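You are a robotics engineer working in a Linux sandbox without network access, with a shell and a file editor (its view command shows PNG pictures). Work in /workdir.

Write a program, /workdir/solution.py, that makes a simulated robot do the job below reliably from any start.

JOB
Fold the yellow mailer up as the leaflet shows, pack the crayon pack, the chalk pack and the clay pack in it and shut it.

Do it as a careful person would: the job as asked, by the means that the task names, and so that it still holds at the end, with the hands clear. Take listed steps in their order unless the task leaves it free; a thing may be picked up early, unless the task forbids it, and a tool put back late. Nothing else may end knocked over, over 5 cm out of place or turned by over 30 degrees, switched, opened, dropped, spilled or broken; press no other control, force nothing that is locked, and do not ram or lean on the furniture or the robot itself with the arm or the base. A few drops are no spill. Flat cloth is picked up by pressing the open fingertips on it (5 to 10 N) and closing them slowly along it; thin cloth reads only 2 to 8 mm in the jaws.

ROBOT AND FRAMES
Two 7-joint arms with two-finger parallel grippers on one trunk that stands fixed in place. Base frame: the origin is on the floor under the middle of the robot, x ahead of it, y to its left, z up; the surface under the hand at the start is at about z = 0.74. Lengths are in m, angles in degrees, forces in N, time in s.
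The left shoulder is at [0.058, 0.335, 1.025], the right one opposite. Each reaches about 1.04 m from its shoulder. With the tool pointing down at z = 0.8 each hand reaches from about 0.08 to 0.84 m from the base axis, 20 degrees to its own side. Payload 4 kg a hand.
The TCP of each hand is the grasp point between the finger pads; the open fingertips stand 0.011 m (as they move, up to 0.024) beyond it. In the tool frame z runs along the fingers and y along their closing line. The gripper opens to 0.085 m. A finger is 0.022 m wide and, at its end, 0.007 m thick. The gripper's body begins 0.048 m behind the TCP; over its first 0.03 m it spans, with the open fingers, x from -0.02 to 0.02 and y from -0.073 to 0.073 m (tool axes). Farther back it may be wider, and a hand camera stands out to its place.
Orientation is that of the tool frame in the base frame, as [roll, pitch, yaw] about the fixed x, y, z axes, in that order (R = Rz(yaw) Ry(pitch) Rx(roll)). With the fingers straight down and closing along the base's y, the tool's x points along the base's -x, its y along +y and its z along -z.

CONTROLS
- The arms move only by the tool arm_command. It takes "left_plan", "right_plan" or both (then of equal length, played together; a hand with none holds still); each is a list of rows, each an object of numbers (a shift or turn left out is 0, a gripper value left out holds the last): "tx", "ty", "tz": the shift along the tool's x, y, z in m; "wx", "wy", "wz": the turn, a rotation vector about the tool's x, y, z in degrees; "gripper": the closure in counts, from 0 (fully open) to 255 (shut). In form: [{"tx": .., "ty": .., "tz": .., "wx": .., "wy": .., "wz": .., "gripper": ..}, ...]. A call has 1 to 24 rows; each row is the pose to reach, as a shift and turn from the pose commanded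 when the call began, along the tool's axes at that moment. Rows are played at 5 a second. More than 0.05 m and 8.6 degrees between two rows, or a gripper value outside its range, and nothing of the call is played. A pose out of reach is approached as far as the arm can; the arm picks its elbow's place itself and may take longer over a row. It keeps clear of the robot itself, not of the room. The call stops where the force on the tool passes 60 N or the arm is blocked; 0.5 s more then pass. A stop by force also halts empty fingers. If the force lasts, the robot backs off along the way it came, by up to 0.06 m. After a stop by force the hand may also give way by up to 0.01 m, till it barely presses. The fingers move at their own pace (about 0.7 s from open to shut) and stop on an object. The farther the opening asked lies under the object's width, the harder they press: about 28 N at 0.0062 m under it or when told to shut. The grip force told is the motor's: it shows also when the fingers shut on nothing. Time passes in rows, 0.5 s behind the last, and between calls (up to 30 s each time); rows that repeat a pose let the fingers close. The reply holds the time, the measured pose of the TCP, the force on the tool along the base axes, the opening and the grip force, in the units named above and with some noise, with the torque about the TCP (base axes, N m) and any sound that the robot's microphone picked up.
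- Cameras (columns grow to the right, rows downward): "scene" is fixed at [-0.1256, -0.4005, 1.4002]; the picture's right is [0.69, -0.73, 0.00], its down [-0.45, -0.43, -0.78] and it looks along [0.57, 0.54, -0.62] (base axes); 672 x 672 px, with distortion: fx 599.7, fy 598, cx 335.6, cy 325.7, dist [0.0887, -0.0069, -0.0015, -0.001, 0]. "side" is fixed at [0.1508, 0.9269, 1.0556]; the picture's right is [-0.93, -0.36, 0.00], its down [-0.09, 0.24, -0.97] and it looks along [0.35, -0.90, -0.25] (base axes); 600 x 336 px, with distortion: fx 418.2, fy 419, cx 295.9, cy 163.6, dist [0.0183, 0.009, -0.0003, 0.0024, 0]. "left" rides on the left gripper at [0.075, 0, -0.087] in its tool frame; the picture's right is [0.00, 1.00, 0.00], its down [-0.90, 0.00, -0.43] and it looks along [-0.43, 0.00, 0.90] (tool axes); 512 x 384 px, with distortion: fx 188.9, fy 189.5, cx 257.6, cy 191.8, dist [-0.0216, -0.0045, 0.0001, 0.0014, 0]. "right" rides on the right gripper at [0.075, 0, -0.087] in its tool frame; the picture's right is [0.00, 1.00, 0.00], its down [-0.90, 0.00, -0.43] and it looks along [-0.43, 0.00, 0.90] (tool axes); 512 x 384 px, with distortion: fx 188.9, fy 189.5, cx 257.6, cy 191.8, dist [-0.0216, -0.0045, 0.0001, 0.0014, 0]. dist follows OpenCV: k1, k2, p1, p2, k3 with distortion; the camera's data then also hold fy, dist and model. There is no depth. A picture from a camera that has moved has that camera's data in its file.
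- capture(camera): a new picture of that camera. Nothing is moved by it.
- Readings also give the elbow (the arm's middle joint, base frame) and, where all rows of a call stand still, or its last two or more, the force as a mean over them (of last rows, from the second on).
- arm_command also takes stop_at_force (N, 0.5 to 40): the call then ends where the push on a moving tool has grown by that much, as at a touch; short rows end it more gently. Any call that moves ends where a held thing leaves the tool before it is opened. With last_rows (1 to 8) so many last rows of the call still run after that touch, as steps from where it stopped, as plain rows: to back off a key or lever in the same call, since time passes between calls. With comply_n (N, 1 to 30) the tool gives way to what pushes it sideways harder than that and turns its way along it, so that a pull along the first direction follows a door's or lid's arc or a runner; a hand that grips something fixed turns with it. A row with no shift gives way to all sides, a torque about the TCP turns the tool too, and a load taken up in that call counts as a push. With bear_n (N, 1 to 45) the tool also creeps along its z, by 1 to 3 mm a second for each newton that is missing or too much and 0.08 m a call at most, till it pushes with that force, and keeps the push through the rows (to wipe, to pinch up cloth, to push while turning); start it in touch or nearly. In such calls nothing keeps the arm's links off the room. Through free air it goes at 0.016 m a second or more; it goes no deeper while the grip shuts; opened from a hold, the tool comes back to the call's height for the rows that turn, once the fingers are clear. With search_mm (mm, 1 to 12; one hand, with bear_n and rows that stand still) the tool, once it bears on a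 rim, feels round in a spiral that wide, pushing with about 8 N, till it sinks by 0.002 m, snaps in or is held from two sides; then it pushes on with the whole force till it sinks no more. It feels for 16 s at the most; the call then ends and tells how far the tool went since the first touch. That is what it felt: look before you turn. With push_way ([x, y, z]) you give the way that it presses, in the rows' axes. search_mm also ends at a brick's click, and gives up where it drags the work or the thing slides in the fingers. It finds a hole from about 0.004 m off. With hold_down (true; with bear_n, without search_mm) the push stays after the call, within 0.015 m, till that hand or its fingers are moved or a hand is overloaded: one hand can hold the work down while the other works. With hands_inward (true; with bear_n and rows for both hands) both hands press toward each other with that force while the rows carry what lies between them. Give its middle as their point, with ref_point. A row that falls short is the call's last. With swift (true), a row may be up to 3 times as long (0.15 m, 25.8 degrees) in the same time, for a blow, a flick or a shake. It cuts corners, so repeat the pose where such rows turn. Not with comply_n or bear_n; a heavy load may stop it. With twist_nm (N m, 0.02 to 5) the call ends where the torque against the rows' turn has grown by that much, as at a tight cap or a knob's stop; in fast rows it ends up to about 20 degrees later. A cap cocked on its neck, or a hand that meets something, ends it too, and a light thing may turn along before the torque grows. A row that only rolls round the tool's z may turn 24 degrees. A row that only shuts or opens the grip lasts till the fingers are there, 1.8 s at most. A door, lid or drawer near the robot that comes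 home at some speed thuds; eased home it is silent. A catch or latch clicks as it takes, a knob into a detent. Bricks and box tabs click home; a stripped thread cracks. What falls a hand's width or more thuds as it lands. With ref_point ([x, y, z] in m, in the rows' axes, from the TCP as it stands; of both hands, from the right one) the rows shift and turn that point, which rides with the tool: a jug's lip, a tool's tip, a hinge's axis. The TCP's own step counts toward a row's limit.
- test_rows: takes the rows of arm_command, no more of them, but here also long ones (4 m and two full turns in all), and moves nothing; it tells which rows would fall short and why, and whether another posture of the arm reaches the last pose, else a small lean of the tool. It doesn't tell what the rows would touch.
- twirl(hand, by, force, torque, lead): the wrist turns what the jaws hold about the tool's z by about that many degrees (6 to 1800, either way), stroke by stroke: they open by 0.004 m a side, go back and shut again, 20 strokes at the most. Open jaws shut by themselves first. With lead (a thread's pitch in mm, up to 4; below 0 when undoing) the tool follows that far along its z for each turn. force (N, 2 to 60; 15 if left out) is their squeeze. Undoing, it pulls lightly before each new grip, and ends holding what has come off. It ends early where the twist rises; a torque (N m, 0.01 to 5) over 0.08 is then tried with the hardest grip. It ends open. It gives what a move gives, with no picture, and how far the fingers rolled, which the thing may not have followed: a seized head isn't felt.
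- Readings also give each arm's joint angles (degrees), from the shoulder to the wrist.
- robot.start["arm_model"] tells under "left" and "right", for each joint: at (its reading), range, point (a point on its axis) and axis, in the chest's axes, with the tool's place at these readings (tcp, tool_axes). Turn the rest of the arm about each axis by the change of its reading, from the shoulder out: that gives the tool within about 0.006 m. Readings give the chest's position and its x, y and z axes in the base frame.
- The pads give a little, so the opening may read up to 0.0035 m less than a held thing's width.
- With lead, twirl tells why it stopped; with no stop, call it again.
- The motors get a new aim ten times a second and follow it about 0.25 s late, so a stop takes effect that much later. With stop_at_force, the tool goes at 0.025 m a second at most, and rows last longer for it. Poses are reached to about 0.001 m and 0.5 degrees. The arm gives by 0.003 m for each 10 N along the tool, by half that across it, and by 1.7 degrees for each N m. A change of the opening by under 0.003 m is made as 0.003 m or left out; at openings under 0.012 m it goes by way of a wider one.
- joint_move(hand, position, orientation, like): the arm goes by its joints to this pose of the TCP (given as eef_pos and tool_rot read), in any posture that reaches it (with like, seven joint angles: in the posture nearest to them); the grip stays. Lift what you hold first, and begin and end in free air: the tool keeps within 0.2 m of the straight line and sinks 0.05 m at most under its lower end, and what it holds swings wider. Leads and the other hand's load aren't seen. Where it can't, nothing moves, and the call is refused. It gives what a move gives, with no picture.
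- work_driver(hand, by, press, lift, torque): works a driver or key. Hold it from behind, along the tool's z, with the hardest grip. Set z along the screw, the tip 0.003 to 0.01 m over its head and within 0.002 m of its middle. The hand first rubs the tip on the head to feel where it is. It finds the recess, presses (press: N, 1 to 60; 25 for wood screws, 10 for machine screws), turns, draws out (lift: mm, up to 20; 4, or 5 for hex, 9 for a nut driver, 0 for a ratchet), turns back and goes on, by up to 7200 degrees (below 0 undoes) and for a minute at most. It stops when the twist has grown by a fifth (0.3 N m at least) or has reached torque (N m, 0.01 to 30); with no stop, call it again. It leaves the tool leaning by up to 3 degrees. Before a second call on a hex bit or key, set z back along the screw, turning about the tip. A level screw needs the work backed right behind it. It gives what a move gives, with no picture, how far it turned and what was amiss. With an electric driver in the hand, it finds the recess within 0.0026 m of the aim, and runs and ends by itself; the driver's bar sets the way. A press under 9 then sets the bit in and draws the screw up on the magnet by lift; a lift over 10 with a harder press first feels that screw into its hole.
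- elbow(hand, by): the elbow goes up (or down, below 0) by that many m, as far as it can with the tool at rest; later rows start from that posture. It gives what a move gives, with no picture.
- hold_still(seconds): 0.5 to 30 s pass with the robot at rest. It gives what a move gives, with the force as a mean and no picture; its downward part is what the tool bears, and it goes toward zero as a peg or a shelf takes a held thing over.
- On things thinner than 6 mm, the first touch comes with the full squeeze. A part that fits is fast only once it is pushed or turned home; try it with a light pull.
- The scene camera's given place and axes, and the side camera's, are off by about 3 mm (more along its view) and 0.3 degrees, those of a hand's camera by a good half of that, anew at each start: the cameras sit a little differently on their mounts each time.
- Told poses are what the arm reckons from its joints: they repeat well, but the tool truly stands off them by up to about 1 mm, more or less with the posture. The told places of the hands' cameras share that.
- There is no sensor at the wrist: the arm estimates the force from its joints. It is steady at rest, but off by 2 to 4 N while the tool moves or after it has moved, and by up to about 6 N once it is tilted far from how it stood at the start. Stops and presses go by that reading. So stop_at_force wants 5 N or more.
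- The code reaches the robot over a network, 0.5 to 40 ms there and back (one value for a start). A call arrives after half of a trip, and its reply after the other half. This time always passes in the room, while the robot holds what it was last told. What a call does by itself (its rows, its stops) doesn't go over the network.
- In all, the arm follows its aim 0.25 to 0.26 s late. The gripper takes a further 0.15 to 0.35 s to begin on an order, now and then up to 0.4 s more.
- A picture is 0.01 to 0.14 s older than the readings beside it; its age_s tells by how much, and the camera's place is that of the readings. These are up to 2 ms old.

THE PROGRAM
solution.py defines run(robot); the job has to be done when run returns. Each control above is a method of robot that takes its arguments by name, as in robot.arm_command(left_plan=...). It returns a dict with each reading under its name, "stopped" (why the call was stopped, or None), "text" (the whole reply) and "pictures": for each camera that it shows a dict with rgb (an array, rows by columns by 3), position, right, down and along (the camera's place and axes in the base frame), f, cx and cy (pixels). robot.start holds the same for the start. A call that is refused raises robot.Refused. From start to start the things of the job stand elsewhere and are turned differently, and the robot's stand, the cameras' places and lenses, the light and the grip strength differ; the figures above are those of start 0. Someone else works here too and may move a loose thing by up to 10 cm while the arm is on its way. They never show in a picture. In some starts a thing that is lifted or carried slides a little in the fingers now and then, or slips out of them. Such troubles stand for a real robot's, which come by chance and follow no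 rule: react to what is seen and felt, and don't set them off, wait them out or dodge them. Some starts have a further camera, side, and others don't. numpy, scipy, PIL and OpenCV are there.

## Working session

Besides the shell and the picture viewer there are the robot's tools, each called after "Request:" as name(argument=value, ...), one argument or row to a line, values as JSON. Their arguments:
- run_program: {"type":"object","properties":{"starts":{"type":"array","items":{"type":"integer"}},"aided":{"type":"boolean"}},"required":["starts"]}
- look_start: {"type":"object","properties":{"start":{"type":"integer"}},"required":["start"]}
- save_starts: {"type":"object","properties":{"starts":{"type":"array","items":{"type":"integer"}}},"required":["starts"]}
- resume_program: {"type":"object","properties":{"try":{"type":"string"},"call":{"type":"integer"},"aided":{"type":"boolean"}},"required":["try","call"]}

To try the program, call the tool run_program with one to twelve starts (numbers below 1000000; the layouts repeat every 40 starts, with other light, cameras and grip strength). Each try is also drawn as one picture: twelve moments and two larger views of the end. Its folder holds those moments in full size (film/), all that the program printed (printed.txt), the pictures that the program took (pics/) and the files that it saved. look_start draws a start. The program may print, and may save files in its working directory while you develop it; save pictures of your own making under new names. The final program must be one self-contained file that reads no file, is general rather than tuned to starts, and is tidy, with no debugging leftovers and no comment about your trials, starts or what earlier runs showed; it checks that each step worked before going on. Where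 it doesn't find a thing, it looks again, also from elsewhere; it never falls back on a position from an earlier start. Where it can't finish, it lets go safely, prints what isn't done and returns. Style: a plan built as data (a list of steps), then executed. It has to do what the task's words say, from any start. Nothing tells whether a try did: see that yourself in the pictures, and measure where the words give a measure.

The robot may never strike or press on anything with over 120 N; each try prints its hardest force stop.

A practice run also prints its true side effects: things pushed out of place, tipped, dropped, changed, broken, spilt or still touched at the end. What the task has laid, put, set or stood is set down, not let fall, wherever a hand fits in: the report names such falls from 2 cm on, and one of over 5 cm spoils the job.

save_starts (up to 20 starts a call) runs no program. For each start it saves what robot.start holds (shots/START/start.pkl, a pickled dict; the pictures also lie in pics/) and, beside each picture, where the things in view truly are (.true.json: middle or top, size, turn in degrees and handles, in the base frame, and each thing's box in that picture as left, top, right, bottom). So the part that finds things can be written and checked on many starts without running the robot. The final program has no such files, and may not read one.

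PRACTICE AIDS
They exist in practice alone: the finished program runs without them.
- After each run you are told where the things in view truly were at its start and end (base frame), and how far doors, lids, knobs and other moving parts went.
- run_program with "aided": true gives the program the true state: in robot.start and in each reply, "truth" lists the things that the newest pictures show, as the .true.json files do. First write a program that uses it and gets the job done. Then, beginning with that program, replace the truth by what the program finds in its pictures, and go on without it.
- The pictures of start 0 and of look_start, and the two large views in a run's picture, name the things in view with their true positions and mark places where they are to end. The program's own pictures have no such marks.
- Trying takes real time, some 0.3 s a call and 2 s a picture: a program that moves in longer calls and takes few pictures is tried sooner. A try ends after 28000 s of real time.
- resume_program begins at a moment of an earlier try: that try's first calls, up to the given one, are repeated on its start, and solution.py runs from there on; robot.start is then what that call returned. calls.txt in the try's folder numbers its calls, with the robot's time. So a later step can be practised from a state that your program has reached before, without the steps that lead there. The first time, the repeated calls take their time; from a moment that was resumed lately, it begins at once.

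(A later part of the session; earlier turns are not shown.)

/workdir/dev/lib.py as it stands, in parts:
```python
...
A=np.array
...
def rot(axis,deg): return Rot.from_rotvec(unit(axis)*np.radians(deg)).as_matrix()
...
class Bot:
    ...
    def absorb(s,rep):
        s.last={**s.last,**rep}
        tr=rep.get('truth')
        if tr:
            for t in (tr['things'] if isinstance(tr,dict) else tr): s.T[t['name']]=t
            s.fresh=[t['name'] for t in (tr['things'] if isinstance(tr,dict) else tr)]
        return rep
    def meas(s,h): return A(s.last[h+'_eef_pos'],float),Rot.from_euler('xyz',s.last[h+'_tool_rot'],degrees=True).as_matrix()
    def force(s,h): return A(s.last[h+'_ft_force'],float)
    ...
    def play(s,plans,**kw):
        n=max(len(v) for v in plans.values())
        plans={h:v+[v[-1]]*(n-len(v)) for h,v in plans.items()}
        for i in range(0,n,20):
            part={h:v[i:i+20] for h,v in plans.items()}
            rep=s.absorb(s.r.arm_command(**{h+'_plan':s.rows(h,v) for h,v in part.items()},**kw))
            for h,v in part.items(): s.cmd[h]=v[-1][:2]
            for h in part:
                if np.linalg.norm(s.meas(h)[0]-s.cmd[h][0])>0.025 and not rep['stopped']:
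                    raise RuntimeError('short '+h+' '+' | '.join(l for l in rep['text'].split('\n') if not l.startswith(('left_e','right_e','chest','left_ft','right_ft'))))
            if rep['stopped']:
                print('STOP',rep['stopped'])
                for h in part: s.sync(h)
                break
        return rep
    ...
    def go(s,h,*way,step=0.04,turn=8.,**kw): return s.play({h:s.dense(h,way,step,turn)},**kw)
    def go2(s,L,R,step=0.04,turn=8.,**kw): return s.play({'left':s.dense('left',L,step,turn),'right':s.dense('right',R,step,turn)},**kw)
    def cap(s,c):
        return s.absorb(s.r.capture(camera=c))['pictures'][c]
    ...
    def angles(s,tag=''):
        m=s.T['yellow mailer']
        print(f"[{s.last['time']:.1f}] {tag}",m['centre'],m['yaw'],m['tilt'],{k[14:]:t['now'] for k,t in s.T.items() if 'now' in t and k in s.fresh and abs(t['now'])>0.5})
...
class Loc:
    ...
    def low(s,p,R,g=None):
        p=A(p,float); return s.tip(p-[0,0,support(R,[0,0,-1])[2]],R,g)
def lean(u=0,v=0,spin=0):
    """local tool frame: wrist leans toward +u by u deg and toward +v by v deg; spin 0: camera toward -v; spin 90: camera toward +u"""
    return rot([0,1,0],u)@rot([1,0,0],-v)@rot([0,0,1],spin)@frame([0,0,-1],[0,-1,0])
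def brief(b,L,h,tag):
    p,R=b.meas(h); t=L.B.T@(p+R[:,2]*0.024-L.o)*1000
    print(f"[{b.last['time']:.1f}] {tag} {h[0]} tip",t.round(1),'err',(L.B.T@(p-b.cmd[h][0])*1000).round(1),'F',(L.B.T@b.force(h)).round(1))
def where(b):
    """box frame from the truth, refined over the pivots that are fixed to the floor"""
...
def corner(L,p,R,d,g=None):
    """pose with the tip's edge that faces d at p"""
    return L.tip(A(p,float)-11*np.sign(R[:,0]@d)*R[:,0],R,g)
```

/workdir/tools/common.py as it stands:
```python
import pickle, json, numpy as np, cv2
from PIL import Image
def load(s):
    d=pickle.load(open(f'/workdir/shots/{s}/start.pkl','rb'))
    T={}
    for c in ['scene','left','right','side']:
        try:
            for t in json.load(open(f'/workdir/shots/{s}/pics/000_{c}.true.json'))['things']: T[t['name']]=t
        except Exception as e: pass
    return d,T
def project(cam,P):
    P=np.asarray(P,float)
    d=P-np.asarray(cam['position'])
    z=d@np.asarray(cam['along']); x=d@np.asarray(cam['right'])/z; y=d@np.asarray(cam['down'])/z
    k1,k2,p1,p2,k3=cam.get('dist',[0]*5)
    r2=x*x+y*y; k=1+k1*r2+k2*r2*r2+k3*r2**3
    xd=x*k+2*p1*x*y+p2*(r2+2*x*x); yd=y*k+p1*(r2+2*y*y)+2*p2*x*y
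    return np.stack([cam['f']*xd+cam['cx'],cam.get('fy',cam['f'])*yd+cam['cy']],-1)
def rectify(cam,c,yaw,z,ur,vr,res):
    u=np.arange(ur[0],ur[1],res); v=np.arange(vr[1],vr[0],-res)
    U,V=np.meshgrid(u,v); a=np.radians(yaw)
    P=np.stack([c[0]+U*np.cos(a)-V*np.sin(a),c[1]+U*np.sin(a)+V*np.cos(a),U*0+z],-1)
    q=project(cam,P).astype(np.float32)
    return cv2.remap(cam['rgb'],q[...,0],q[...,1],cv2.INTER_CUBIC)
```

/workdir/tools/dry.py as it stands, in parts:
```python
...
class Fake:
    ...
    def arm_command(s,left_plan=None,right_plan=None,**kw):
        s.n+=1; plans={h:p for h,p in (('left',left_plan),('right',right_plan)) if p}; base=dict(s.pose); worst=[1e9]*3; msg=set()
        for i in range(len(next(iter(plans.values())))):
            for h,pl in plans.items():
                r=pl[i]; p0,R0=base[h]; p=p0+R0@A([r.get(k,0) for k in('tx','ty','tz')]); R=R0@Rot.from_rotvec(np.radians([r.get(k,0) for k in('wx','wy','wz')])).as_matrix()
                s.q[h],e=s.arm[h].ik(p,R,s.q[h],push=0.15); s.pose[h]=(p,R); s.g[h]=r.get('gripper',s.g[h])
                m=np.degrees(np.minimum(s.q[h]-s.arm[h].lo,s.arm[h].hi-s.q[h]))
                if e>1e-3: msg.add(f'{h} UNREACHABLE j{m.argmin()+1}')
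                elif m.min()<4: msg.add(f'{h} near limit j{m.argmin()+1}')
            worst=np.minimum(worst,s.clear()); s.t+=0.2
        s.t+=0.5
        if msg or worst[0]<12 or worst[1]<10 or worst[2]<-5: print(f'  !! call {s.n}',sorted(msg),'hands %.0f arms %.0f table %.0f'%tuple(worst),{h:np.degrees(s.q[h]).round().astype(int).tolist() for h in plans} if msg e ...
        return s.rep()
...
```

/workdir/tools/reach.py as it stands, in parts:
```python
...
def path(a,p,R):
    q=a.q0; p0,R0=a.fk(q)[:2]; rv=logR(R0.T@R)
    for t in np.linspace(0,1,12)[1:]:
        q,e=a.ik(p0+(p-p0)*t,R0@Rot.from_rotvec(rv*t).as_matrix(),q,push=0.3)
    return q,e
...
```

View /workdir/runs/011_start16/film.png

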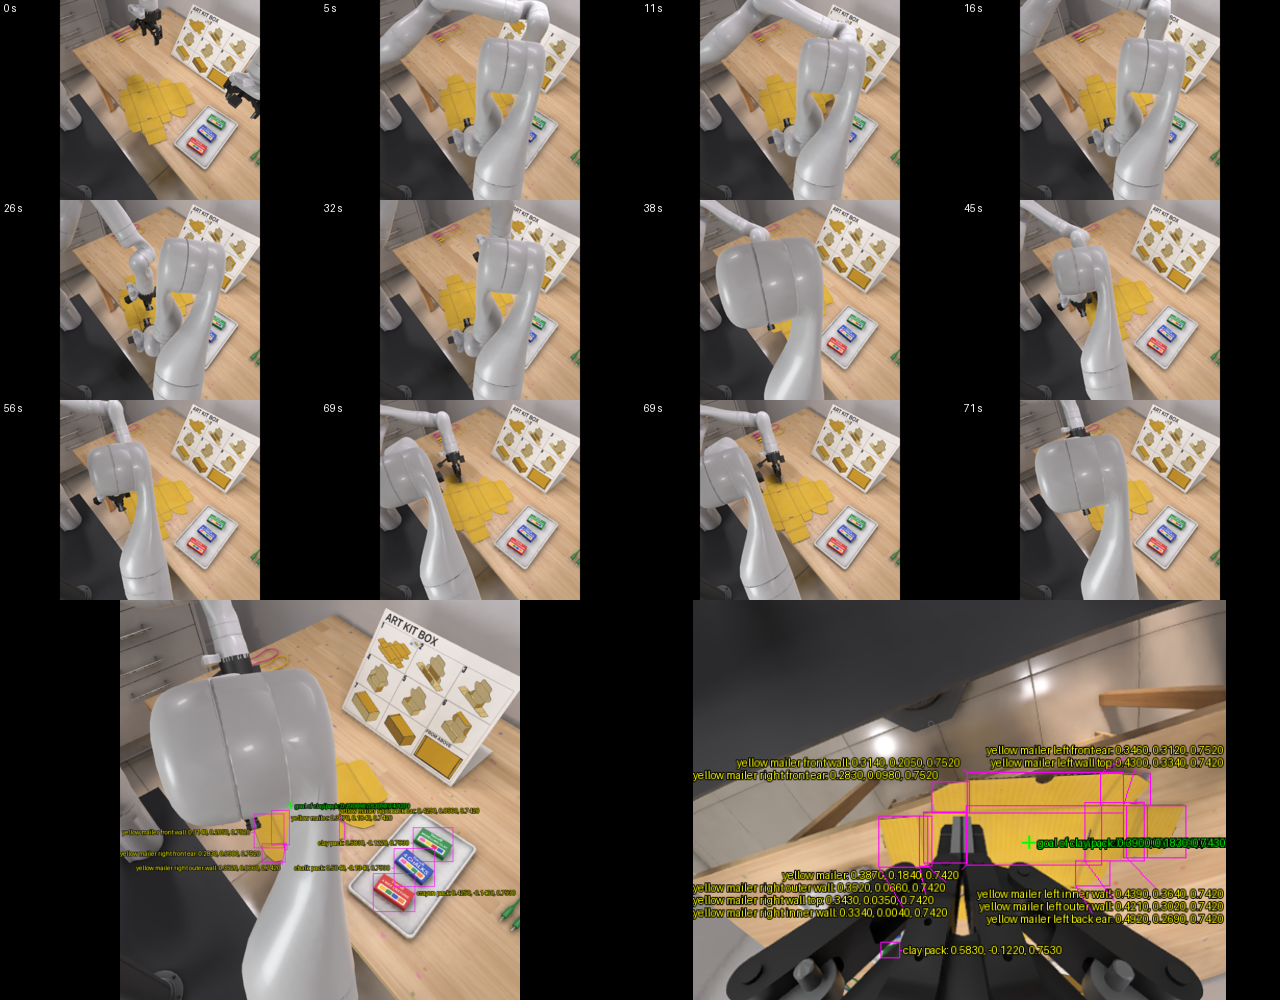

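```bash
cd /workdir; ls -la --time-style=full-iso runs/011_start16 | head; head -5 runs/011_start16/calls.txt | cut -c1-200
cat > dev/ab.py <<'E'
def hold(b,L,h,u,v,R,force=40,z0=40):
    b.go(h,L.low([u,v,z0],R,255),L.low([u,v,8],R),L.low([u,v,1],R))
    Rw=b.cmd[h][1]
    rep=b.absorb(b.r.arm_command(**{h+'_plan':[{}]*4},bear_n=force,hold_down=True,push_way=[float(x) for x in Rw.T@A([0,0,-1.])]))
    print(rep['text']); brief(b,L,h,'hold')
def run(robot):
    b=Bot(robot); b.cap('scene'); L=where(b)
    Rh=lean(38,0); Rv=lean(); U=-10; d=A([0,-1,0])
    b.go2([L.low([U-20,275,120],Rv,255)],[L.low([40,176,60],Rh,255)])
    hold(b,L,'right',15,176,Rh)
    b.go('left',L.low([U,275,40],Rv)); brief(b,L,'right','held?'); brief(b,L,'left','')
    b.absorb(robot.arm_command(right_plan=[{}])); brief(b,L,'right','after an empty row')
    b.absorb(robot.arm_command(right_plan=[{'tz':-0.02}])); brief(b,L,'right','after 20mm back')
E
cat dev/lib.py dev/ab.py > solution.py; python3 tools/dry.py 16
```

```text
total 1248
drwxr-xr-x  4 agent agent    4096 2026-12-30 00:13:38.911430878 +0000 .
drwxr-xr-x 11 agent agent    4096 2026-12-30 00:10:52.779423870 +0000 ..
-rw-r--r--  1 agent agent     969 1970-01-01 00:00:00.000000000 +0000 calls.txt
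drwxr-xr-x  2 agent agent    4096 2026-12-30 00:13:38.887430877 +0000 film
-rw-r--r--  1 agent agent 1238205 1970-01-01 00:00:00.000000000 +0000 film.png
drwxr-xr-x  2 agent agent    4096 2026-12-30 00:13:18.779288090 +0000 pics
-rw-r--r--  1 agent agent    2915 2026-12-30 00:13:18.787430029 +0000 printed.txt
-rw-r--r--  1 agent agent    8396 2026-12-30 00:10:52.783423871 +0000 solution.py
1 0.1 s capture
2 2.8 s arm_command
3 3.7 s arm_command
4 5.2 s arm_command
5 6.3 s arm_command
dry done 7 calls 7 s
```

Request:
run_program(
  starts=[16],
  aided=true,
)

```text
start 16: the program ran to its end; ended at 8 s after 7 calls; force stops 0; side effects: kit box lid is still touched; picture: runs/012_start16/film.png
truly, at the start (base frame, m): yellow mailer middle [0.382, 0.182, 0.741], turned -110.0 degrees; crayon pack middle [0.425, -0.146, 0.753], turned -77.0 degrees; yellow mailer inside top [0.386, 0.181, 0.743], turned -110.0 degrees; chalk pack middle [0.504, -0.134, 0.753], turned -86.0 degrees; clay pack middle [0.583, -0.122, 0.753], turned -78.0 degrees; yellow mailer left back ear middle [0.493, 0.261, 0.741], turned to 0.0 degrees (shut 90.0, open 0.0); yellow mailer left lid wing middle [0.564, 0.226, 0.741], turned to 0.0 degrees (shut 90.0, open 0.0); yellow mailer left inner wall middle [0.447, 0.359, 0.741], turned to -0.0 degrees (shut 90.0, open 0.0); yellow mailer left wall top middle [0.436, 0.329, 0.741], turned to -0.0 degrees (shut 90.0, open 0.0); yellow mailer left outer wall middle [0.425, 0.298, 0.741], turned to -0.0 degrees (shut 90.0, open 0.0); yellow mailer back wall middle [0.456, 0.155, 0.741], turned to -0.0 degrees (shut 90.0, open 0.0); art goods tray middle [0.504, -0.134, 0.747], turned -81.0 degrees; yellow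 mailer lid middle [0.528, 0.129, 0.741], turned to -0.0 degrees (shut 90.0, open 0.0); yellow mailer left front ear middle [0.348, 0.313, 0.741], turned to -0.0 degrees (shut 90.0, open 0.0); yellow mailer tuck flap middle [0.597, 0.104, 0.741], turned to -0.0 degrees (shut 90.0, open 0.0); green plug middle [0.577, -0.327, 0.746], turned -90.0 degrees
truly, at the end (base frame, m): yellow mailer middle [0.381, 0.178, 0.742], turned -110.0 degrees; crayon pack middle [0.425, -0.146, 0.753], turned -77.0 degrees; yellow mailer inside top [0.385, 0.177, 0.743], turned -110.0 degrees; chalk pack middle [0.504, -0.134, 0.753], turned -86.0 degrees; clay pack middle [0.583, -0.122, 0.753], turned -78.0 degrees; yellow mailer lid middle [0.527, 0.124, 0.741], turned to 0.0 degrees (shut 90.0, open 0.0); yellow mailer tuck flap middle [0.596, 0.099, 0.742], turned to 0.1 degrees (shut 90.0, open 0.0); yellow mailer right lid wing middle [0.491, 0.028, 0.742], turned to 0.2 degrees (shut 90.0, open 0.0); yellow mailer back wall middle [0.455, 0.151, 0.741], turned to -0.0 degrees (shut 90.0, open 0.0); yellow mailer right back ear middle [0.415, 0.047, 0.742], turned to 0.1 degrees (shut 90.0, open 0.0); yellow mailer left lid wing middle [0.563, 0.222, 0.742], turned to 0.0 degrees (shut 90.0, open 0.0); yellow mailer left back ear middle [0.492, 0.256, 0.742], turned to 0.1 degrees (shut 90.0, open 0.0); yellow mailer right outer wall middle [0.339, 0.063, 0.742], turned to 0.0 degrees (shut 90.0, open 0.0); mailer leaflet middle [0.846, 0.174, 0.873], turned -88.0 degrees; yellow mailer right wall top middle [0.327, 0.032, 0.742], turned to 0.0 degrees (shut 90.0, open 0.0); art goods tray middle [0.504, -0.134, 0.747], turned -81.0 degrees
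truly, parts that move: yellow mailer left back ear turns from 90 (shut) to 0 (open) degrees: 0 at the start, 0 to 0.1 on the way, 0.1 at the end; yellow mailer left lid wing turns from 90 (shut) to 0 (open) degrees: 0 at the start, 0 to 0 on the way, 0 at the end; yellow mailer left inner wall turns from 90 (shut) to 0 (open) degrees: -0 at the start, -0 to -0 on the way, -0 at the end; yellow mailer left wall top turns from 90 (shut) to 0 (open) degrees: -0 at the start, -0 to -0 on the way, -0 at the end; yellow mailer left outer wall turns from 90 (shut) to 0 (open) degrees: -0 at the start, -0 to -0 on the way, -0 at the end; yellow mailer back wall turns from 90 (shut) to 0 (open) degrees: -0 at the start, -0 to -0 on the way, -0 at the end; yellow mailer lid turns from 90 (shut) to 0 (open) degrees: -0 at the start, -0 to -0 on the way, 0 at the end; yellow mailer left front ear turns from 90 (shut) to 0 (open) degrees: -0 at the start, -0 to -0 on the way, -0 at the end
time: 4.8
left_eef_pos: [0.6501, 0.1162, 0.8842]
left_tool_rot: [180.0, -0.1, 159.9]
left_ft_force: [-0.8, -0.3, -1.1]
left_mean force: [-0.92, -0.28, -1.15]
left_ft_torque: [0.11, -0.16, 0.06]
left_opening: 0.0
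left_gripper_force: 33.7
left_joint angles: [4.5, 57.2, -40.8, 55.0, 34.1, 77.9, 162.4]
left_elbow: [0.4109, 0.3089, 1.2558]
right_eef_pos: [0.5385, 0.0952, 0.7632]
right_tool_rot: [140.8, 0.4, 160.1]
right_ft_force: [-6.8, -13.6, 35.0]
right_mean force: [-4.23, -10.76, 22.67]
right_still pressing with: 40
right_ft_torque: [0.38, 0.63, 0.36]
right_opening: 0.0
right_gripper_force: 33.8
right_joint angles: [10.4, 58.1, -32.1, 99.6, 31.2, -2.1, 107.1]
right_elbow: [0.4111, -0.2721, 1.25]
right joints allow a turn about the tool's z of: [360.0, -130.0]
chest position: [-0.0009, -0.0004, 1.0248]
chest axes: [[1.0, 0.0, 0.0008], [0.0, 1.0, 0.0003], [-0.0008, -0.0003, 1.0]]
[4.8] hold r tip [ 13.2 177.    4.6] err [-1.4  0.9 -1. ] F [15.1 -1.7 35. ]
[6.7] held? r tip [ 13.1 177.    4.5] err [-1.4  0.9 -1.1] F [16.4 -2.2 38.3]
[6.7]  l tip [ -9.8 274.3  39.8] err [ 0.2 -0.6 -0.2] F [ 0.  -0.4 -0.1]
[7.4] after an empty row r tip [ 13.1 177.    4.5] err [-1.4  0.9 -1.1] F [16.4 -2.3 38.3]
[8.2] after 20mm back r tip [ 20.3 176.7   4.9] err [ 5.8  0.6 -0.8] F [-3.4  2.3 12.5]
```

```bash
cd /workdir
cat >> dev/lib.py <<'E'
def give(R,F): return R@(A([.72,.72,.31])*(R.T@A(F,float)))
def hold(b,L,h,u,v,R,force=40,z0=40,pre=(0,0)):
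    """press on the card at (u,v) with a straight-down force"""
    want=A([pre[0],pre[1],-force],float); p=A([u,v,3.5])
    b.go(h,L.low([u,v,z0],R,255),L.low(p+[0,0,4],R))
    f0=L.B.T@b.force(h); off=give(R,want)
    b.go(h,L.low(p,R),L.low(p+off,R),L.low(p+off,R),step=0.008)
    miss=want+(L.B.T@b.force(h)-f0)
    if np.linalg.norm(miss)>5: off=off+give(R,miss); b.go(h,*[L.low(p+off,R)]*2)
    brief(b,L,h,'hold'); b.back=getattr(b,'back',{}); b.back[h]=[L.low(p,R),L.low(p+[0,0,8],R)]
E
cat > dev/ab.py <<'E'
def tuck_up(b,L):
    Rh=lean(38,0); Rv=lean(); U=-12; d=A([0,-1,0])
    b.go2([L.low([U-20,275,120],Rv,255)],[L.low([40,176,60],Rh,255)])
    hold(b,L,'right',15,180,Rh)
    def edge(th,N=12,dz=0):
        t=np.radians(th); return corner(L,[U,202.5+53.5*np.cos(t)-N*np.cos(t+0.25*min(1,th/8)),53.5*np.sin(t)-N*0.4*np.sin(t-0.25*min(1,th/8))+dz],Rv,d)
    b.go('left',edge(0,-6,20)); b.go('left',edge(0,-6,-1),edge(0,0,-1),edge(0,12,-1),edge(0,12,-1),step=0.006); brief(b,L,'left','edge')
    for a,c in ((0,12),(12,24),(24,51)):
        b.go('left',*[edge(t) for t in np.arange(a+3,c+1,3)]); brief(b,L,'left',f'th{c}'); b.angles()
    b.go('left',edge(48,-4),edge(35,-15)); b.angles('released')
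    b.go('right',*b.back['right'],L.low([30,180,30],Rh))
def back_wall(b,L):
    Rh=lean(35,0); Rv=lean(); U=55; d=A([0,-1,0])
    b.go('right',L.low([150,20,40],Rh)); hold(b,L,'right',148,20,Rh,35); b.cap('left'); b.angles(); L=where(b)
    def at(th,r,dz=0,R=Rv): t=np.radians(th); return corner(L,[U,49+r*np.cos(t),r*np.sin(t)+dz],R,d)
    r=205; t0=4.5
    b.go('left',at(t0,r+10,10)); b.go('left',at(t0,r+8,-15),at(t0,r-6,-15),at(t0,r-6,-15),step=0.008); brief(b,L,'left','edge')
    for a,c in ((t0,12),(12,24),(24,45),(45,70)):
        b.go('left',*[at(t,r-7,-15) for t in np.linspace(a,c,7)[1:]]); brief(b,L,'left',f'th{c}'); b.angles()
    b.go('left',at(85,r-15,-10),at(100,170),at(110,145),at(120,120),step=0.02); brief(b,L,'left','120'); b.angles()
    way2=[at(130,98),at(140,80),at(150,68,2),at(160,58,3)]
    b.go('left',*way2,step=0.012); brief(b,L,'left','160'); b.angles(); b.cap('side')
    for t in (168,174,180):
        b.go('left',*[at(t,52,3)]*2,step=0.005); brief(b,L,'left',t); b.angles()
    b.cap('side')
    b.go('left',*way2[::-1],at(120,120),at(100,170),at(80,200),at(70,240),step=0.03); b.cap('side'); b.angles('released')
    b.go2([L.low([-60,130,260],Rv),L.low([-150,-20,260],Rv)],b.back['right']+[L.low([150,20,60],Rh),L.low([160,-100,120],Rv)])
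def run(robot):
    b=Bot(robot); b.cap('scene'); tuck_up(b,where(b)); back_wall(b,where(b)); b.cap('scene'); b.angles('end')
E
cat dev/lib.py dev/ab.py > solution.py; python3 tools/dry.py 16
```

```text
  !! call 5 [] hands 99 arms 167 table -13 
  !! call 6 [] hands 55 arms 97 table -13 
  !! call 7 [] hands 39 arms 80 table -13 
  !! call 8 [] hands 42 arms 82 table -13 
  !! call 9 [] hands 44 arms 86 table -13 
  !! call 10 [] hands 38 arms 89 table -13 
  !! call 11 [] hands 46 arms 98 table -13 
  !! call 16 [] hands 215 arms 280 table -5 
  !! call 18 [] hands 177 arms 239 table -5 
  !! call 19 [] hands 159 arms 222 table -5 
  !! call 20 [] hands 158 arms 221 table -5 
  !! call 21 [] hands 161 arms 224 table -5 
  !! call 22 [] hands 169 arms 228 table -5 
  !! call 23 [] hands 152 arms 209 table -5 
  !! call 24 [] hands 93 arms 162 table -5 
  !! call 25 [] hands 46 arms 121 table -5 
  !! call 27 [] hands 41 arms 118 table -5 
  !! call 28 [] hands 39 arms 117 table -5 
  !! call 29 [] hands 38 arms 115 table -5 
  !! call 31 [] hands 46 arms 121 table -5 
dry done 34 calls 44 s
```

Request:
run_program(
  starts=[16],
  aided=true,
)

```text
start 16: the program crashed; ended at 6 s after 5 calls; force stops 0; side effects: kit box lid is still touched; picture: runs/013_start16/film.png
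truly, at the start (base frame, m): yellow mailer middle [0.382, 0.182, 0.741], turned -110.0 degrees; crayon pack middle [0.425, -0.146, 0.753], turned -77.0 degrees; yellow mailer inside top [0.386, 0.181, 0.743], turned -110.0 degrees; chalk pack middle [0.504, -0.134, 0.753], turned -86.0 degrees; clay pack middle [0.583, -0.122, 0.753], turned -78.0 degrees; yellow mailer left back ear middle [0.493, 0.261, 0.741], turned to 0.0 degrees (shut 90.0, open 0.0); yellow mailer left lid wing middle [0.564, 0.226, 0.741], turned to 0.0 degrees (shut 90.0, open 0.0); yellow mailer left inner wall middle [0.447, 0.359, 0.741], turned to -0.0 degrees (shut 90.0, open 0.0); yellow mailer left wall top middle [0.436, 0.329, 0.741], turned to -0.0 degrees (shut 90.0, open 0.0); yellow mailer left outer wall middle [0.425, 0.298, 0.741], turned to -0.0 degrees (shut 90.0, open 0.0); yellow mailer back wall middle [0.456, 0.155, 0.741], turned to -0.0 degrees (shut 90.0, open 0.0); art goods tray middle [0.504, -0.134, 0.747], turned -81.0 degrees; yellow mailer lid middle [0.528, 0.129, 0.741], turned to -0.0 degrees (shut 90.0, open 0.0); yellow mailer left front ear middle [0.348, 0.313, 0.741], turned to -0.0 degrees (shut 90.0, open 0.0); yellow mailer tuck flap middle [0.597, 0.104, 0.741], turned to -0.0 degrees (shut 90.0, open 0.0); green plug middle [0.577, -0.327, 0.746], turned -90.0 degrees
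truly, at the end (base frame, m): yellow mailer middle [0.382, 0.182, 0.742], turned -110.0 degrees; crayon pack middle [0.425, -0.146, 0.753], turned -77.0 degrees; yellow mailer inside top [0.386, 0.181, 0.743], turned -110.0 degrees; chalk pack middle [0.504, -0.134, 0.753], turned -86.0 degrees; clay pack middle [0.583, -0.122, 0.753], turned -78.0 degrees; yellow mailer lid middle [0.528, 0.129, 0.741], turned to -0.0 degrees (shut 90.0, open 0.0); yellow mailer tuck flap middle [0.597, 0.104, 0.741], turned to 0.1 degrees (shut 90.0, open 0.0); yellow mailer right lid wing middle [0.493, 0.032, 0.741], turned to 0.1 degrees (shut 90.0, open 0.0); yellow mailer back wall middle [0.456, 0.155, 0.741], turned to -0.0 degrees (shut 90.0, open 0.0); yellow mailer right back ear middle [0.417, 0.052, 0.742], turned to 0.0 degrees (shut 90.0, open 0.0); yellow mailer left lid wing middle [0.564, 0.226, 0.741], turned to 0.0 degrees (shut 90.0, open 0.0); yellow mailer left back ear middle [0.493, 0.26, 0.742], turned to 0.0 degrees (shut 90.0, open 0.0); yellow mailer right outer wall middle [0.34, 0.067, 0.742], turned to 0.0 degrees (shut 90.0, open 0.0); mailer leaflet middle [0.846, 0.174, 0.873], turned -88.0 degrees; yellow mailer right wall top middle [0.329, 0.036, 0.742], turned to 0.0 degrees (shut 90.0, open 0.0); art goods tray middle [0.504, -0.134, 0.747], turned -81.0 degrees
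truly, parts that move: yellow mailer left back ear turns from 90 (shut) to 0 (open) degrees: 0 at the start, 0 to 0 on the way, 0 at the end; yellow mailer left lid wing turns from 90 (shut) to 0 (open) degrees: 0 at the start, 0 to 0 on the way, 0 at the end; yellow mailer left inner wall turns from 90 (shut) to 0 (open) degrees: -0 at the start, -0 to -0 on the way, -0 at the end; yellow mailer left wall top turns from 90 (shut) to 0 (open) degrees: -0 at the start, -0 to -0 on the way, -0 at the end; yellow mailer left outer wall turns from 90 (shut) to 0 (open) degrees: -0 at the start, -0 to -0 on the way, -0 at the end; yellow mailer back wall turns from 90 (shut) to 0 (open) degrees: -0 at the start, -0 to -0 on the way, -0 at the end; yellow mailer lid turns from 90 (shut) to 0 (open) degrees: -0 at the start, -0 to -0 on the way, -0 at the end; yellow mailer left front ear turns from 90 (shut) to 0 (open) degrees: -0 at the start, -0 to -0 on the way, -0 at the end
Traceback (most recent call last):
  File "solution.py", line 142, in run
    b=Bot(robot); b.cap('scene'); tuck_up(b,where(b)); back_wall(b,where(b)); b.cap('scene'); b.angles('end')
                                  ~~~~~~~^^^^^^^^^^^^
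  File "solution.py", line 117, in tuck_up
    hold(b,L,'right',15,180,Rh)
    ~~~~^^^^^^^^^^^^^^^^^^^^^^^
  File "solution.py", line 112, in hold
    if np.linalg.norm(miss)>5: off=off+give(R,miss); b.go(h,*[L.low(p+off,R)]*2)
                                                     ~~~~^^^^^^^^^^^^^^^^^^^^^^^
  File "solution.py", line 59, in go
    def go(s,h,*way,step=0.04,turn=8.,**kw): return s.play({h:s.dense(h,way,step,turn)},**kw)
                                                    ~~~~~~^^^^^^^^^^^^^^^^^^^^^^^^^^^^^^^^^^^
  File "solution.py", line 44, in play
    raise RuntimeError('short '+h+' '+' | '.join(l for l in rep['text'].split('\n') if not l.startswith(('left_e','right_e','chest','left_ft','right_ft'))))
RuntimeError: short right time: 5.8 | left_tool_rot: [180.0, -0.1, 159.9] | left_opening: 0.0 | left_gripper_force: 33.5 | left_joint angles: [4.3, 57.2, -40.8, 55.1, 34.1, 77.9, 162.5] | right_tool_rot: [140.0, 0.9, 160.2] | right_opening: 0.0 | right_gripper_force: 34.2 | right_joint angles: [9.6, 58.2, -32.0, 100.4, 31.7, -3.7, 107.6] | right joints allow a turn about the tool's z of: [360.0, -130.0]
```

```bash
cd /workdir; python3 - <<'E'
s=open('dev/lib.py').read()
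s=s.replace("np.linalg.norm(s.meas(h)[0]-s.cmd[h][0])>0.025","np.linalg.norm(s.meas(h)[0]-s.cmd[h][0])>0.015+0.0008*np.linalg.norm(s.force(h))")
open('dev/lib.py','w').write(s)
s=open('tools/dry.py').read()
s=s.replace("worst[2]<-5","worst[2]<-16")
open('tools/dry.py','w').write(s)
E
cat dev/lib.py dev/ab.py > solution.py; python3 tools/dry.py 16
```

```text
dry done 34 calls 44 s
```

Request:
run_program(
  starts=[16],
  aided=true,
)

```text
start 16: the program ran to its end; ended at 48 s after 34 calls; force stops 0; side effects: none; picture: runs/014_start16/film.png
truly, at the start (base frame, m): yellow mailer middle [0.382, 0.182, 0.741], turned -110.0 degrees; crayon pack middle [0.425, -0.146, 0.753], turned -77.0 degrees; yellow mailer inside top [0.386, 0.181, 0.743], turned -110.0 degrees; chalk pack middle [0.504, -0.134, 0.753], turned -86.0 degrees; clay pack middle [0.583, -0.122, 0.753], turned -78.0 degrees; yellow mailer left back ear middle [0.493, 0.261, 0.741], turned to 0.0 degrees (shut 90.0, open 0.0); yellow mailer left lid wing middle [0.564, 0.226, 0.741], turned to 0.0 degrees (shut 90.0, open 0.0); yellow mailer left inner wall middle [0.447, 0.359, 0.741], turned to -0.0 degrees (shut 90.0, open 0.0); yellow mailer left wall top middle [0.436, 0.329, 0.741], turned to -0.0 degrees (shut 90.0, open 0.0); yellow mailer left outer wall middle [0.425, 0.298, 0.741], turned to -0.0 degrees (shut 90.0, open 0.0); yellow mailer back wall middle [0.456, 0.155, 0.741], turned to -0.0 degrees (shut 90.0, open 0.0); art goods tray middle [0.504, -0.134, 0.747], turned -81.0 degrees; yellow mailer lid middle [0.528, 0.129, 0.741], turned to -0.0 degrees (shut 90.0, open 0.0); yellow mailer left front ear middle [0.348, 0.313, 0.741], turned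 to -0.0 degrees (shut 90.0, open 0.0); yellow mailer tuck flap middle [0.597, 0.104, 0.741], turned to -0.0 degrees (shut 90.0, open 0.0); green plug middle [0.577, -0.327, 0.746], turned -90.0 degrees
truly, at the end (base frame, m): yellow mailer middle [0.378, 0.181, 0.742], turned -109.0 degrees; crayon pack middle [0.425, -0.146, 0.753], turned -77.0 degrees; yellow mailer inside top [0.381, 0.179, 0.743], turned -109.0 degrees; chalk pack middle [0.504, -0.134, 0.753], turned -86.0 degrees; clay pack middle [0.583, -0.122, 0.753], turned -78.0 degrees; yellow mailer right front ear middle [0.269, 0.1, 0.742], turned to 0.0 degrees (shut 90.0, open 0.0); yellow mailer right wall top middle [0.328, 0.033, 0.742], turned to -0.2 degrees (shut 90.0, open 0.0); yellow mailer right inner wall middle [0.317, 0.003, 0.742], turned to 0.2 degrees (shut 90.0, open 0.0); yellow mailer right outer wall middle [0.338, 0.064, 0.742], turned to 0.0 degrees (shut 90.0, open 0.0); yellow mailer front wall middle [0.303, 0.206, 0.742], turned to -0.0 degrees (shut 90.0, open 0.0); yellow mailer right back ear middle [0.415, 0.051, 0.742], turned to 0.1 degrees (shut 90.0, open 0.0); yellow mailer back wall middle [0.452, 0.156, 0.741], turned to 0.1 degrees (shut 90.0, open 0.0); yellow mailer left wall top middle [0.427, 0.328, 0.742], turned to -0.0 degrees (shut 90.0, open 0.0); yellow mailer left outer wall middle [0.417, 0.297, 0.742], turned to 0.0 degrees (shut 90.0, open 0.0); yellow mailer left inner wall middle [0.438, 0.359, 0.742], turned to -0.0 degrees (shut 90.0, open 0.0); yellow mailer left front ear middle [0.34, 0.311, 0.742], turned to 0.0 degrees (shut 90.0, open 0.0)
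truly, parts that move: yellow mailer left back ear turns from 90 (shut) to 0 (open) degrees: 0 at the start, 0 to 0 on the way, 0 at the end; yellow mailer left lid wing turns from 90 (shut) to 0 (open) degrees: 0 at the start, 0 to 0 on the way, 0 at the end; yellow mailer left inner wall turns from 90 (shut) to 0 (open) degrees: -0 at the start, -0 to -0 on the way, -0 at the end; yellow mailer left wall top turns from 90 (shut) to 0 (open) degrees: -0 at the start, -0 to -0 on the way, -0 at the end; yellow mailer left outer wall turns from 90 (shut) to 0 (open) degrees: -0 at the start, -0 to -0 on the way, 0 at the end; yellow mailer back wall turns from 90 (shut) to 0 (open) degrees: -0 at the start, -0 to 0.1 on the way, 0.1 at the end; yellow mailer lid turns from 90 (shut) to 0 (open) degrees: -0 at the start, -0 to 0.6 on the way, 0.1 at the end; yellow mailer left front ear turns from 90 (shut) to 0 (open) degrees: -0 at the start, -0 to -0 on the way, 0 at the end
[5.8] hold r tip [ 16.3 180.7   4.8] err [-9.1  2.5 24.2] F [ 1.7  0.2 34.1]
[9.0] edge l tip [-12.6 263.9   3.2] err [-0.7  8.2  4.2] F [ 0.6 14.4 -0.6]
[10.3] th12 l tip [-12.6 262.4  13.1] err [-0.6  6.8  1.8] F [ 0.5 11.4 -2.2]
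[10.3]  [0.379, 0.181, 0.742] -109.0 0 {'tuck flap': 14.7}
[12.4] th24 l tip [-11.8 252.7  21.2] err [ 0.2 -0.3  0.2] F [-0.4 -0.6 -1.2]
[12.4]  [0.379, 0.181, 0.742] -109.0 0 {}
[14.7] th51 l tip [-12.2 242.1  38.8] err [-0.2 -0.   0.1] F [-1.3  0.3  0.5]
[14.7]  [0.379, 0.181, 0.742] -109.0 0 {}
[16.4] released [0.379, 0.181, 0.742] -109.0 0 {}
[22.6] hold r tip [149.4  21.    4.1] err [-5.4  2.6 16.1] F [ 2.4 -0.3 36.9]
[22.6]  [0.38, 0.18, 0.742] -109.0 0 {}
[25.7] edge l tip [ 51.5 264.3   3.2] err [-3.5  5.6  2.6] F [-1.3  9.4 -1.2]
[28.1] th12 l tip [ 55.  253.4  25.9] err [-0.  -0.3 -0.3] F [-1.1  0.1 -0.3]
[28.1]  [0.377, 0.181, 0.742] -108.0 0 {'tuck flap': 1.0}
[29.8] th24 l tip [ 55.  240.5  65. ] err [-0.  -0.4 -0.5] F [-0.9 -0.7  0. ]
[29.8]  [0.377, 0.181, 0.742] -108.0 0 {'tuck flap': 1.0}
[31.6] th45 l tip [ 54.4 199.8 125.2] err [-0.6 -0.2  0.2] F [ 0.2  0.8 -1.3]
[31.6]  [0.377, 0.181, 0.742] -108.0 0 {'tuck flap': 1.0}
[33.3] th70 l tip [ 55.3 127.5 171.4] err [ 0.3 -0.3  0.3] F [-0.8 -0.8 -0.8]
[33.3]  [0.377, 0.181, 0.742] -108.0 0 {'tuck flap': 1.0}
[35.8] 120 l tip [ 55.3  -0.6 104.3] err [ 0.3 -0.5  0.4] F [ 1.4 -0.3  0.9]
[35.8]  [0.377, 0.181, 0.742] -108.0 0 {}
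[38.3] 160 l tip [54.7  4.7 22.6] err [-0.3 -0.7 -0.2] F [ 0.5 -0.8  0. ]
[38.3]  [0.377, 0.181, 0.742] -108.0 0 {}
[39.4] 168 l tip [54.7  9.2 13.4] err [-0.3  0.1 -0.4] F [-0.3 -0.2 -0.1]
[39.4]  [0.377, 0.181, 0.742] -108.0 0 {}
[40.5] 174 l tip [55.2  7.4  8.8] err [ 0.2 -0.8  0.4] F [-0.1 -1.   0. ]
[40.5]  [0.377, 0.181, 0.742] -108.0 0 {}
[41.6] 180 l tip [55.1  6.8  3.1] err [ 0.1 -1.2  0.1] F [-0.3  0.3  0.4]
[41.6]  [0.377, 0.181, 0.742] -108.0 0 {}
[44.9] released [0.377, 0.181, 0.742] -108.0 0 {'tuck flap': 1.0}
[48.2] end [0.378, 0.181, 0.742] -109.0 0 {}
```

```bash
cd /workdir; head -14 runs/014_start16/calls.txt; cat > dev/x.py <<'E'
def run(robot):
    b=Bot(robot); b.cap('left'); L=Loc(A([.382,.182,.74]),rot([0,0,1],-110)); Rv=lean(); U=-12; d=A([0,-1,0])
    def edge(th,N=12,dz=0):
        t=np.radians(th); return corner(L,[U,202.5+53.5*np.cos(t)-N*np.cos(t+0.25*min(1,th/8)),53.5*np.sin(t)-N*0.4*np.sin(t-0.25*min(1,th/8))+dz],Rv,d)
    b.cmd['left']=edge(0,12,-1)[:2]; brief(b,L,'left','start'); b.angles()
    for t in range(3,34,3):
        r=b.go('left',edge(t-1.5),edge(t)); brief(b,L,'left',f'th{t} '+str(b.T['yellow mailer tuck flap']['now'])+' '+str(np.degrees(Rot.from_matrix(L.B.T@b.meas('left')[1]@b.cmd['left'][1].T@L.B).as_rotvec()).round(1))+str(b.last['left_joint angles']))
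E
cat dev/lib.py dev/x.py > solution.py
```

```text
1 0.1 s capture
2 2.4 s arm_command
3 3.3 s arm_command
4 4.8 s arm_command
5 5.8 s arm_command
6 6.9 s arm_command
7 9.0 s arm_command
8 10.3 s arm_command
9 12.4 s arm_command
10 14.7 s arm_command
11 16.4 s arm_command
12 17.5 s arm_command
13 19.2 s arm_command
14 20.1 s arm_command
```

Request:
resume_program(
  try="014_start16",
  call=7,
  aided=true,
)

```text
start 16: the program ran to its end; ended at 20 s after 12 calls; force stops 0; side effects: kit box lid is still touched; picture: runs/015_start16/film.png
truly, at the start (base frame, m): yellow mailer middle [0.382, 0.182, 0.741], turned -110.0 degrees; crayon pack middle [0.425, -0.146, 0.753], turned -77.0 degrees; yellow mailer inside top [0.386, 0.181, 0.743], turned -110.0 degrees; chalk pack middle [0.504, -0.134, 0.753], turned -86.0 degrees; clay pack middle [0.583, -0.122, 0.753], turned -78.0 degrees; yellow mailer left back ear middle [0.493, 0.261, 0.741], turned to 0.0 degrees (shut 90.0, open 0.0); yellow mailer left lid wing middle [0.564, 0.226, 0.741], turned to 0.0 degrees (shut 90.0, open 0.0); yellow mailer left inner wall middle [0.447, 0.359, 0.741], turned to -0.0 degrees (shut 90.0, open 0.0); yellow mailer left wall top middle [0.436, 0.329, 0.741], turned to -0.0 degrees (shut 90.0, open 0.0); yellow mailer left outer wall middle [0.425, 0.298, 0.741], turned to -0.0 degrees (shut 90.0, open 0.0); yellow mailer back wall middle [0.456, 0.155, 0.741], turned to -0.0 degrees (shut 90.0, open 0.0); art goods tray middle [0.504, -0.134, 0.747], turned -81.0 degrees; yellow mailer lid middle [0.528, 0.129, 0.741], turned to -0.0 degrees (shut 90.0, open 0.0); yellow mailer left front ear middle [0.348, 0.313, 0.741], turned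 to -0.0 degrees (shut 90.0, open 0.0); yellow mailer tuck flap middle [0.597, 0.104, 0.741], turned to -0.0 degrees (shut 90.0, open 0.0); green plug middle [0.577, -0.327, 0.746], turned -90.0 degrees
truly, at the end (base frame, m): yellow mailer middle [0.379, 0.18, 0.742], turned -109.0 degrees; crayon pack middle [0.425, -0.146, 0.753], turned -77.0 degrees; yellow mailer inside top [0.383, 0.179, 0.743], turned -109.0 degrees; chalk pack middle [0.504, -0.134, 0.753], turned -86.0 degrees; clay pack middle [0.583, -0.122, 0.753], turned -78.0 degrees; yellow mailer lid middle [0.526, 0.13, 0.741], turned to 0.0 degrees (shut 90.0, open 0.0); yellow mailer tuck flap middle [0.595, 0.106, 0.741], turned to 0.1 degrees (shut 90.0, open 0.0); yellow mailer right lid wing middle [0.492, 0.032, 0.742], turned to 0.2 degrees (shut 90.0, open 0.0); yellow mailer back wall middle [0.454, 0.155, 0.742], turned to -0.0 degrees (shut 90.0, open 0.0); yellow mailer right back ear middle [0.416, 0.05, 0.742], turned to 0.1 degrees (shut 90.0, open 0.0); yellow mailer left lid wing middle [0.56, 0.227, 0.741], turned to 0.0 degrees (shut 90.0, open 0.0); yellow mailer left back ear middle [0.488, 0.26, 0.742], turned to 0.0 degrees (shut 90.0, open 0.0); yellow mailer right outer wall middle [0.339, 0.064, 0.742], turned to 0.0 degrees (shut 90.0, open 0.0); yellow mailer right wall top middle [0.328, 0.033, 0.742], turned to -0.0 degrees (shut 90.0, open 0.0); mailer leaflet middle [0.846, 0.174, 0.873], turned -88.0 degrees; art goods tray middle [0.504, -0.134, 0.747], turned -81.0 degrees
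truly, parts that move: yellow mailer left back ear turns from 90 (shut) to 0 (open) degrees: 0 at the start, 0 to 0 on the way, 0 at the end; yellow mailer left lid wing turns from 90 (shut) to 0 (open) degrees: 0 at the start, 0 to 0 on the way, 0 at the end; yellow mailer left inner wall turns from 90 (shut) to 0 (open) degrees: -0 at the start, -0 to -0 on the way, -0 at the end; yellow mailer left wall top turns from 90 (shut) to 0 (open) degrees: -0 at the start, -0 to -0 on the way, -0 at the end; yellow mailer left outer wall turns from 90 (shut) to 0 (open) degrees: -0 at the start, -0 to -0 on the way, -0 at the end; yellow mailer back wall turns from 90 (shut) to 0 (open) degrees: -0 at the start, -0 to -0 on the way, -0 at the end; yellow mailer lid turns from 90 (shut) to 0 (open) degrees: -0 at the start, -0 to -0 on the way, 0 at the end; yellow mailer left front ear turns from 90 (shut) to 0 (open) degrees: -0 at the start, -0 to -0 on the way, -0 at the end
[9.0] start l tip [-12.9 263.9   3.4] err [-0.9  8.3  4.4] F [ 0.6 14.4 -0.6]
[9.0]  [0.379, 0.181, 0.742] -109.0 0 {'tuck flap': 3.5}
[9.9] th3 7.2 [ 1.4 -0.1  0.1][4.7, 62.3, -37.5, 67.3, 38.2, 60.7, 155.4] l tip [-13.  263.3   6.5] err [-1.   7.6  3.5] F [ 0.5 14.7 -1. ]
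[10.9] th6 9.5 [ 1.3 -0.1  0.1][4.7, 62.2, -37.6, 67.2, 38.1, 61.1, 155.5] l tip [-13.1 262.9   8.7] err [-1.1  7.1  2.7] F [-1.  12.8 -2.1]
[11.8] th9 12.9 [ 1.2 -0.1  0.1][4.7, 62.0, -37.7, 67.0, 37.9, 61.6, 155.7] l tip [-13.  262.6  11.7] err [-1.   6.8  2.9] F [-0.1 12.2 -2.3]
[12.7] th12 0.1 [ 0.1  0.  -0. ][4.7, 62.0, -37.8, 66.9, 37.5, 62.8, 155.9] l tip [-13.4 256.3  13.2] err [-1.4  1.2  1.9] F [-0.9 -1.4  0.4]
[13.6] th15 0.1 [-0.  -0.  -0.1][4.6, 61.7, -37.9, 67.3, 37.4, 62.8, 155.9] l tip [-12.4 254.1  14.4] err [-0.4 -0.6  0.6] F [ 0.5 -0.3 -1.4]
[14.5] th18 0.1 [-0.  -0.  -0.1][4.6, 61.6, -38.0, 67.2, 37.3, 63.0, 155.9] l tip [-12.3 254.   16.2] err [-0.3 -0.2 -0. ] F [-0.7 -0.5 -0.8]
[15.4] th21 0.1 [-0.  -0.  -0.1][4.5, 61.3, -38.1, 67.5, 37.3, 63.1, 155.9] l tip [-11.9 252.9  18.7] err [ 0.1 -0.8  0.1] F [-0.9  0.8 -1.4]
[16.5] th24 0.1 [-0.  -0.  -0.1][4.5, 61.0, -38.2, 67.5, 37.2, 63.4, 155.9] l tip [-12.  252.3  21.7] err [-0.  -0.7  0.7] F [-1.6 -0.6 -0.4]
[17.4] th27 0.1 [-0.1  0.  -0.1][4.4, 60.8, -38.3, 67.6, 37.1, 63.5, 155.9] l tip [-12.5 251.6  23.3] err [-0.5 -0.6  0.1] F [-1.1 -0.5  0. ]
[19.1] th30 0.1 [-0.1  0.  -0.1][4.4, 60.6, -38.3, 67.5, 37.0, 63.7, 156.0] l tip [-12.9 251.7  25.6] err [-0.9  0.5  0.1] F [-0.5 -0.2 -0.3]
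[20.0] th33 0.1 [-0.1  0.  -0.1][4.3, 60.3, -38.4, 67.9, 36.9, 63.7, 155.9] l tip [-12.  250.1  27.4] err [ 0.  -0.1 -0.2] F [-2.  -1.2 -0.9]
```

```bash
cd /workdir
python3 - <<'E'
s=open('dev/ab.py').read()
a=s.index("    hold(b,L,'right',15,180,Rh)"); c=s.index("    b.go('right',*b.back['right'],L.low([30,180,30],Rh))")
s=s[:a]+'''    hold(b,L,'right',10,180,Rh,42,pre=(0,8))
    def edge(th,N=20):
        t=np.radians(th); e=A([0,np.cos(t),np.sin(t)]); F=-N*e+min(th/13,1)*5.5*A([0,-np.sin(t),np.cos(t)])
        C=A([[.6,0,0],[0,.62,.29],[0,.29,.45]])
        return corner(L,A([U,202.5,0])+53.5*e+C@F,Rv,d)
    b.go('left',corner(L,[U,262,20],Rv,d)); b.go('left',corner(L,[U,262,-1],Rv,d),corner(L,[U,256,-1.5],Rv,d),edge(0),edge(0),step=0.006); brief(b,L,'left','edge'); b.angles()
    for a,c in ((0,12),(12,24),(24,45)):
        b.go('left',*[edge(t) for t in np.arange(a+3,c+1,3)]); brief(b,L,'left',f'th{c}'); b.angles()
    b.go('left',edge(43,0),edge(40,-8),edge(30,-18)); b.angles('released')
'''+s[c:]
open('dev/ab.py','w').write(s)
E
cat dev/lib.py dev/ab.py > solution.py; python3 tools/dry.py 16
```

```text
dry done 34 calls 44 s
```

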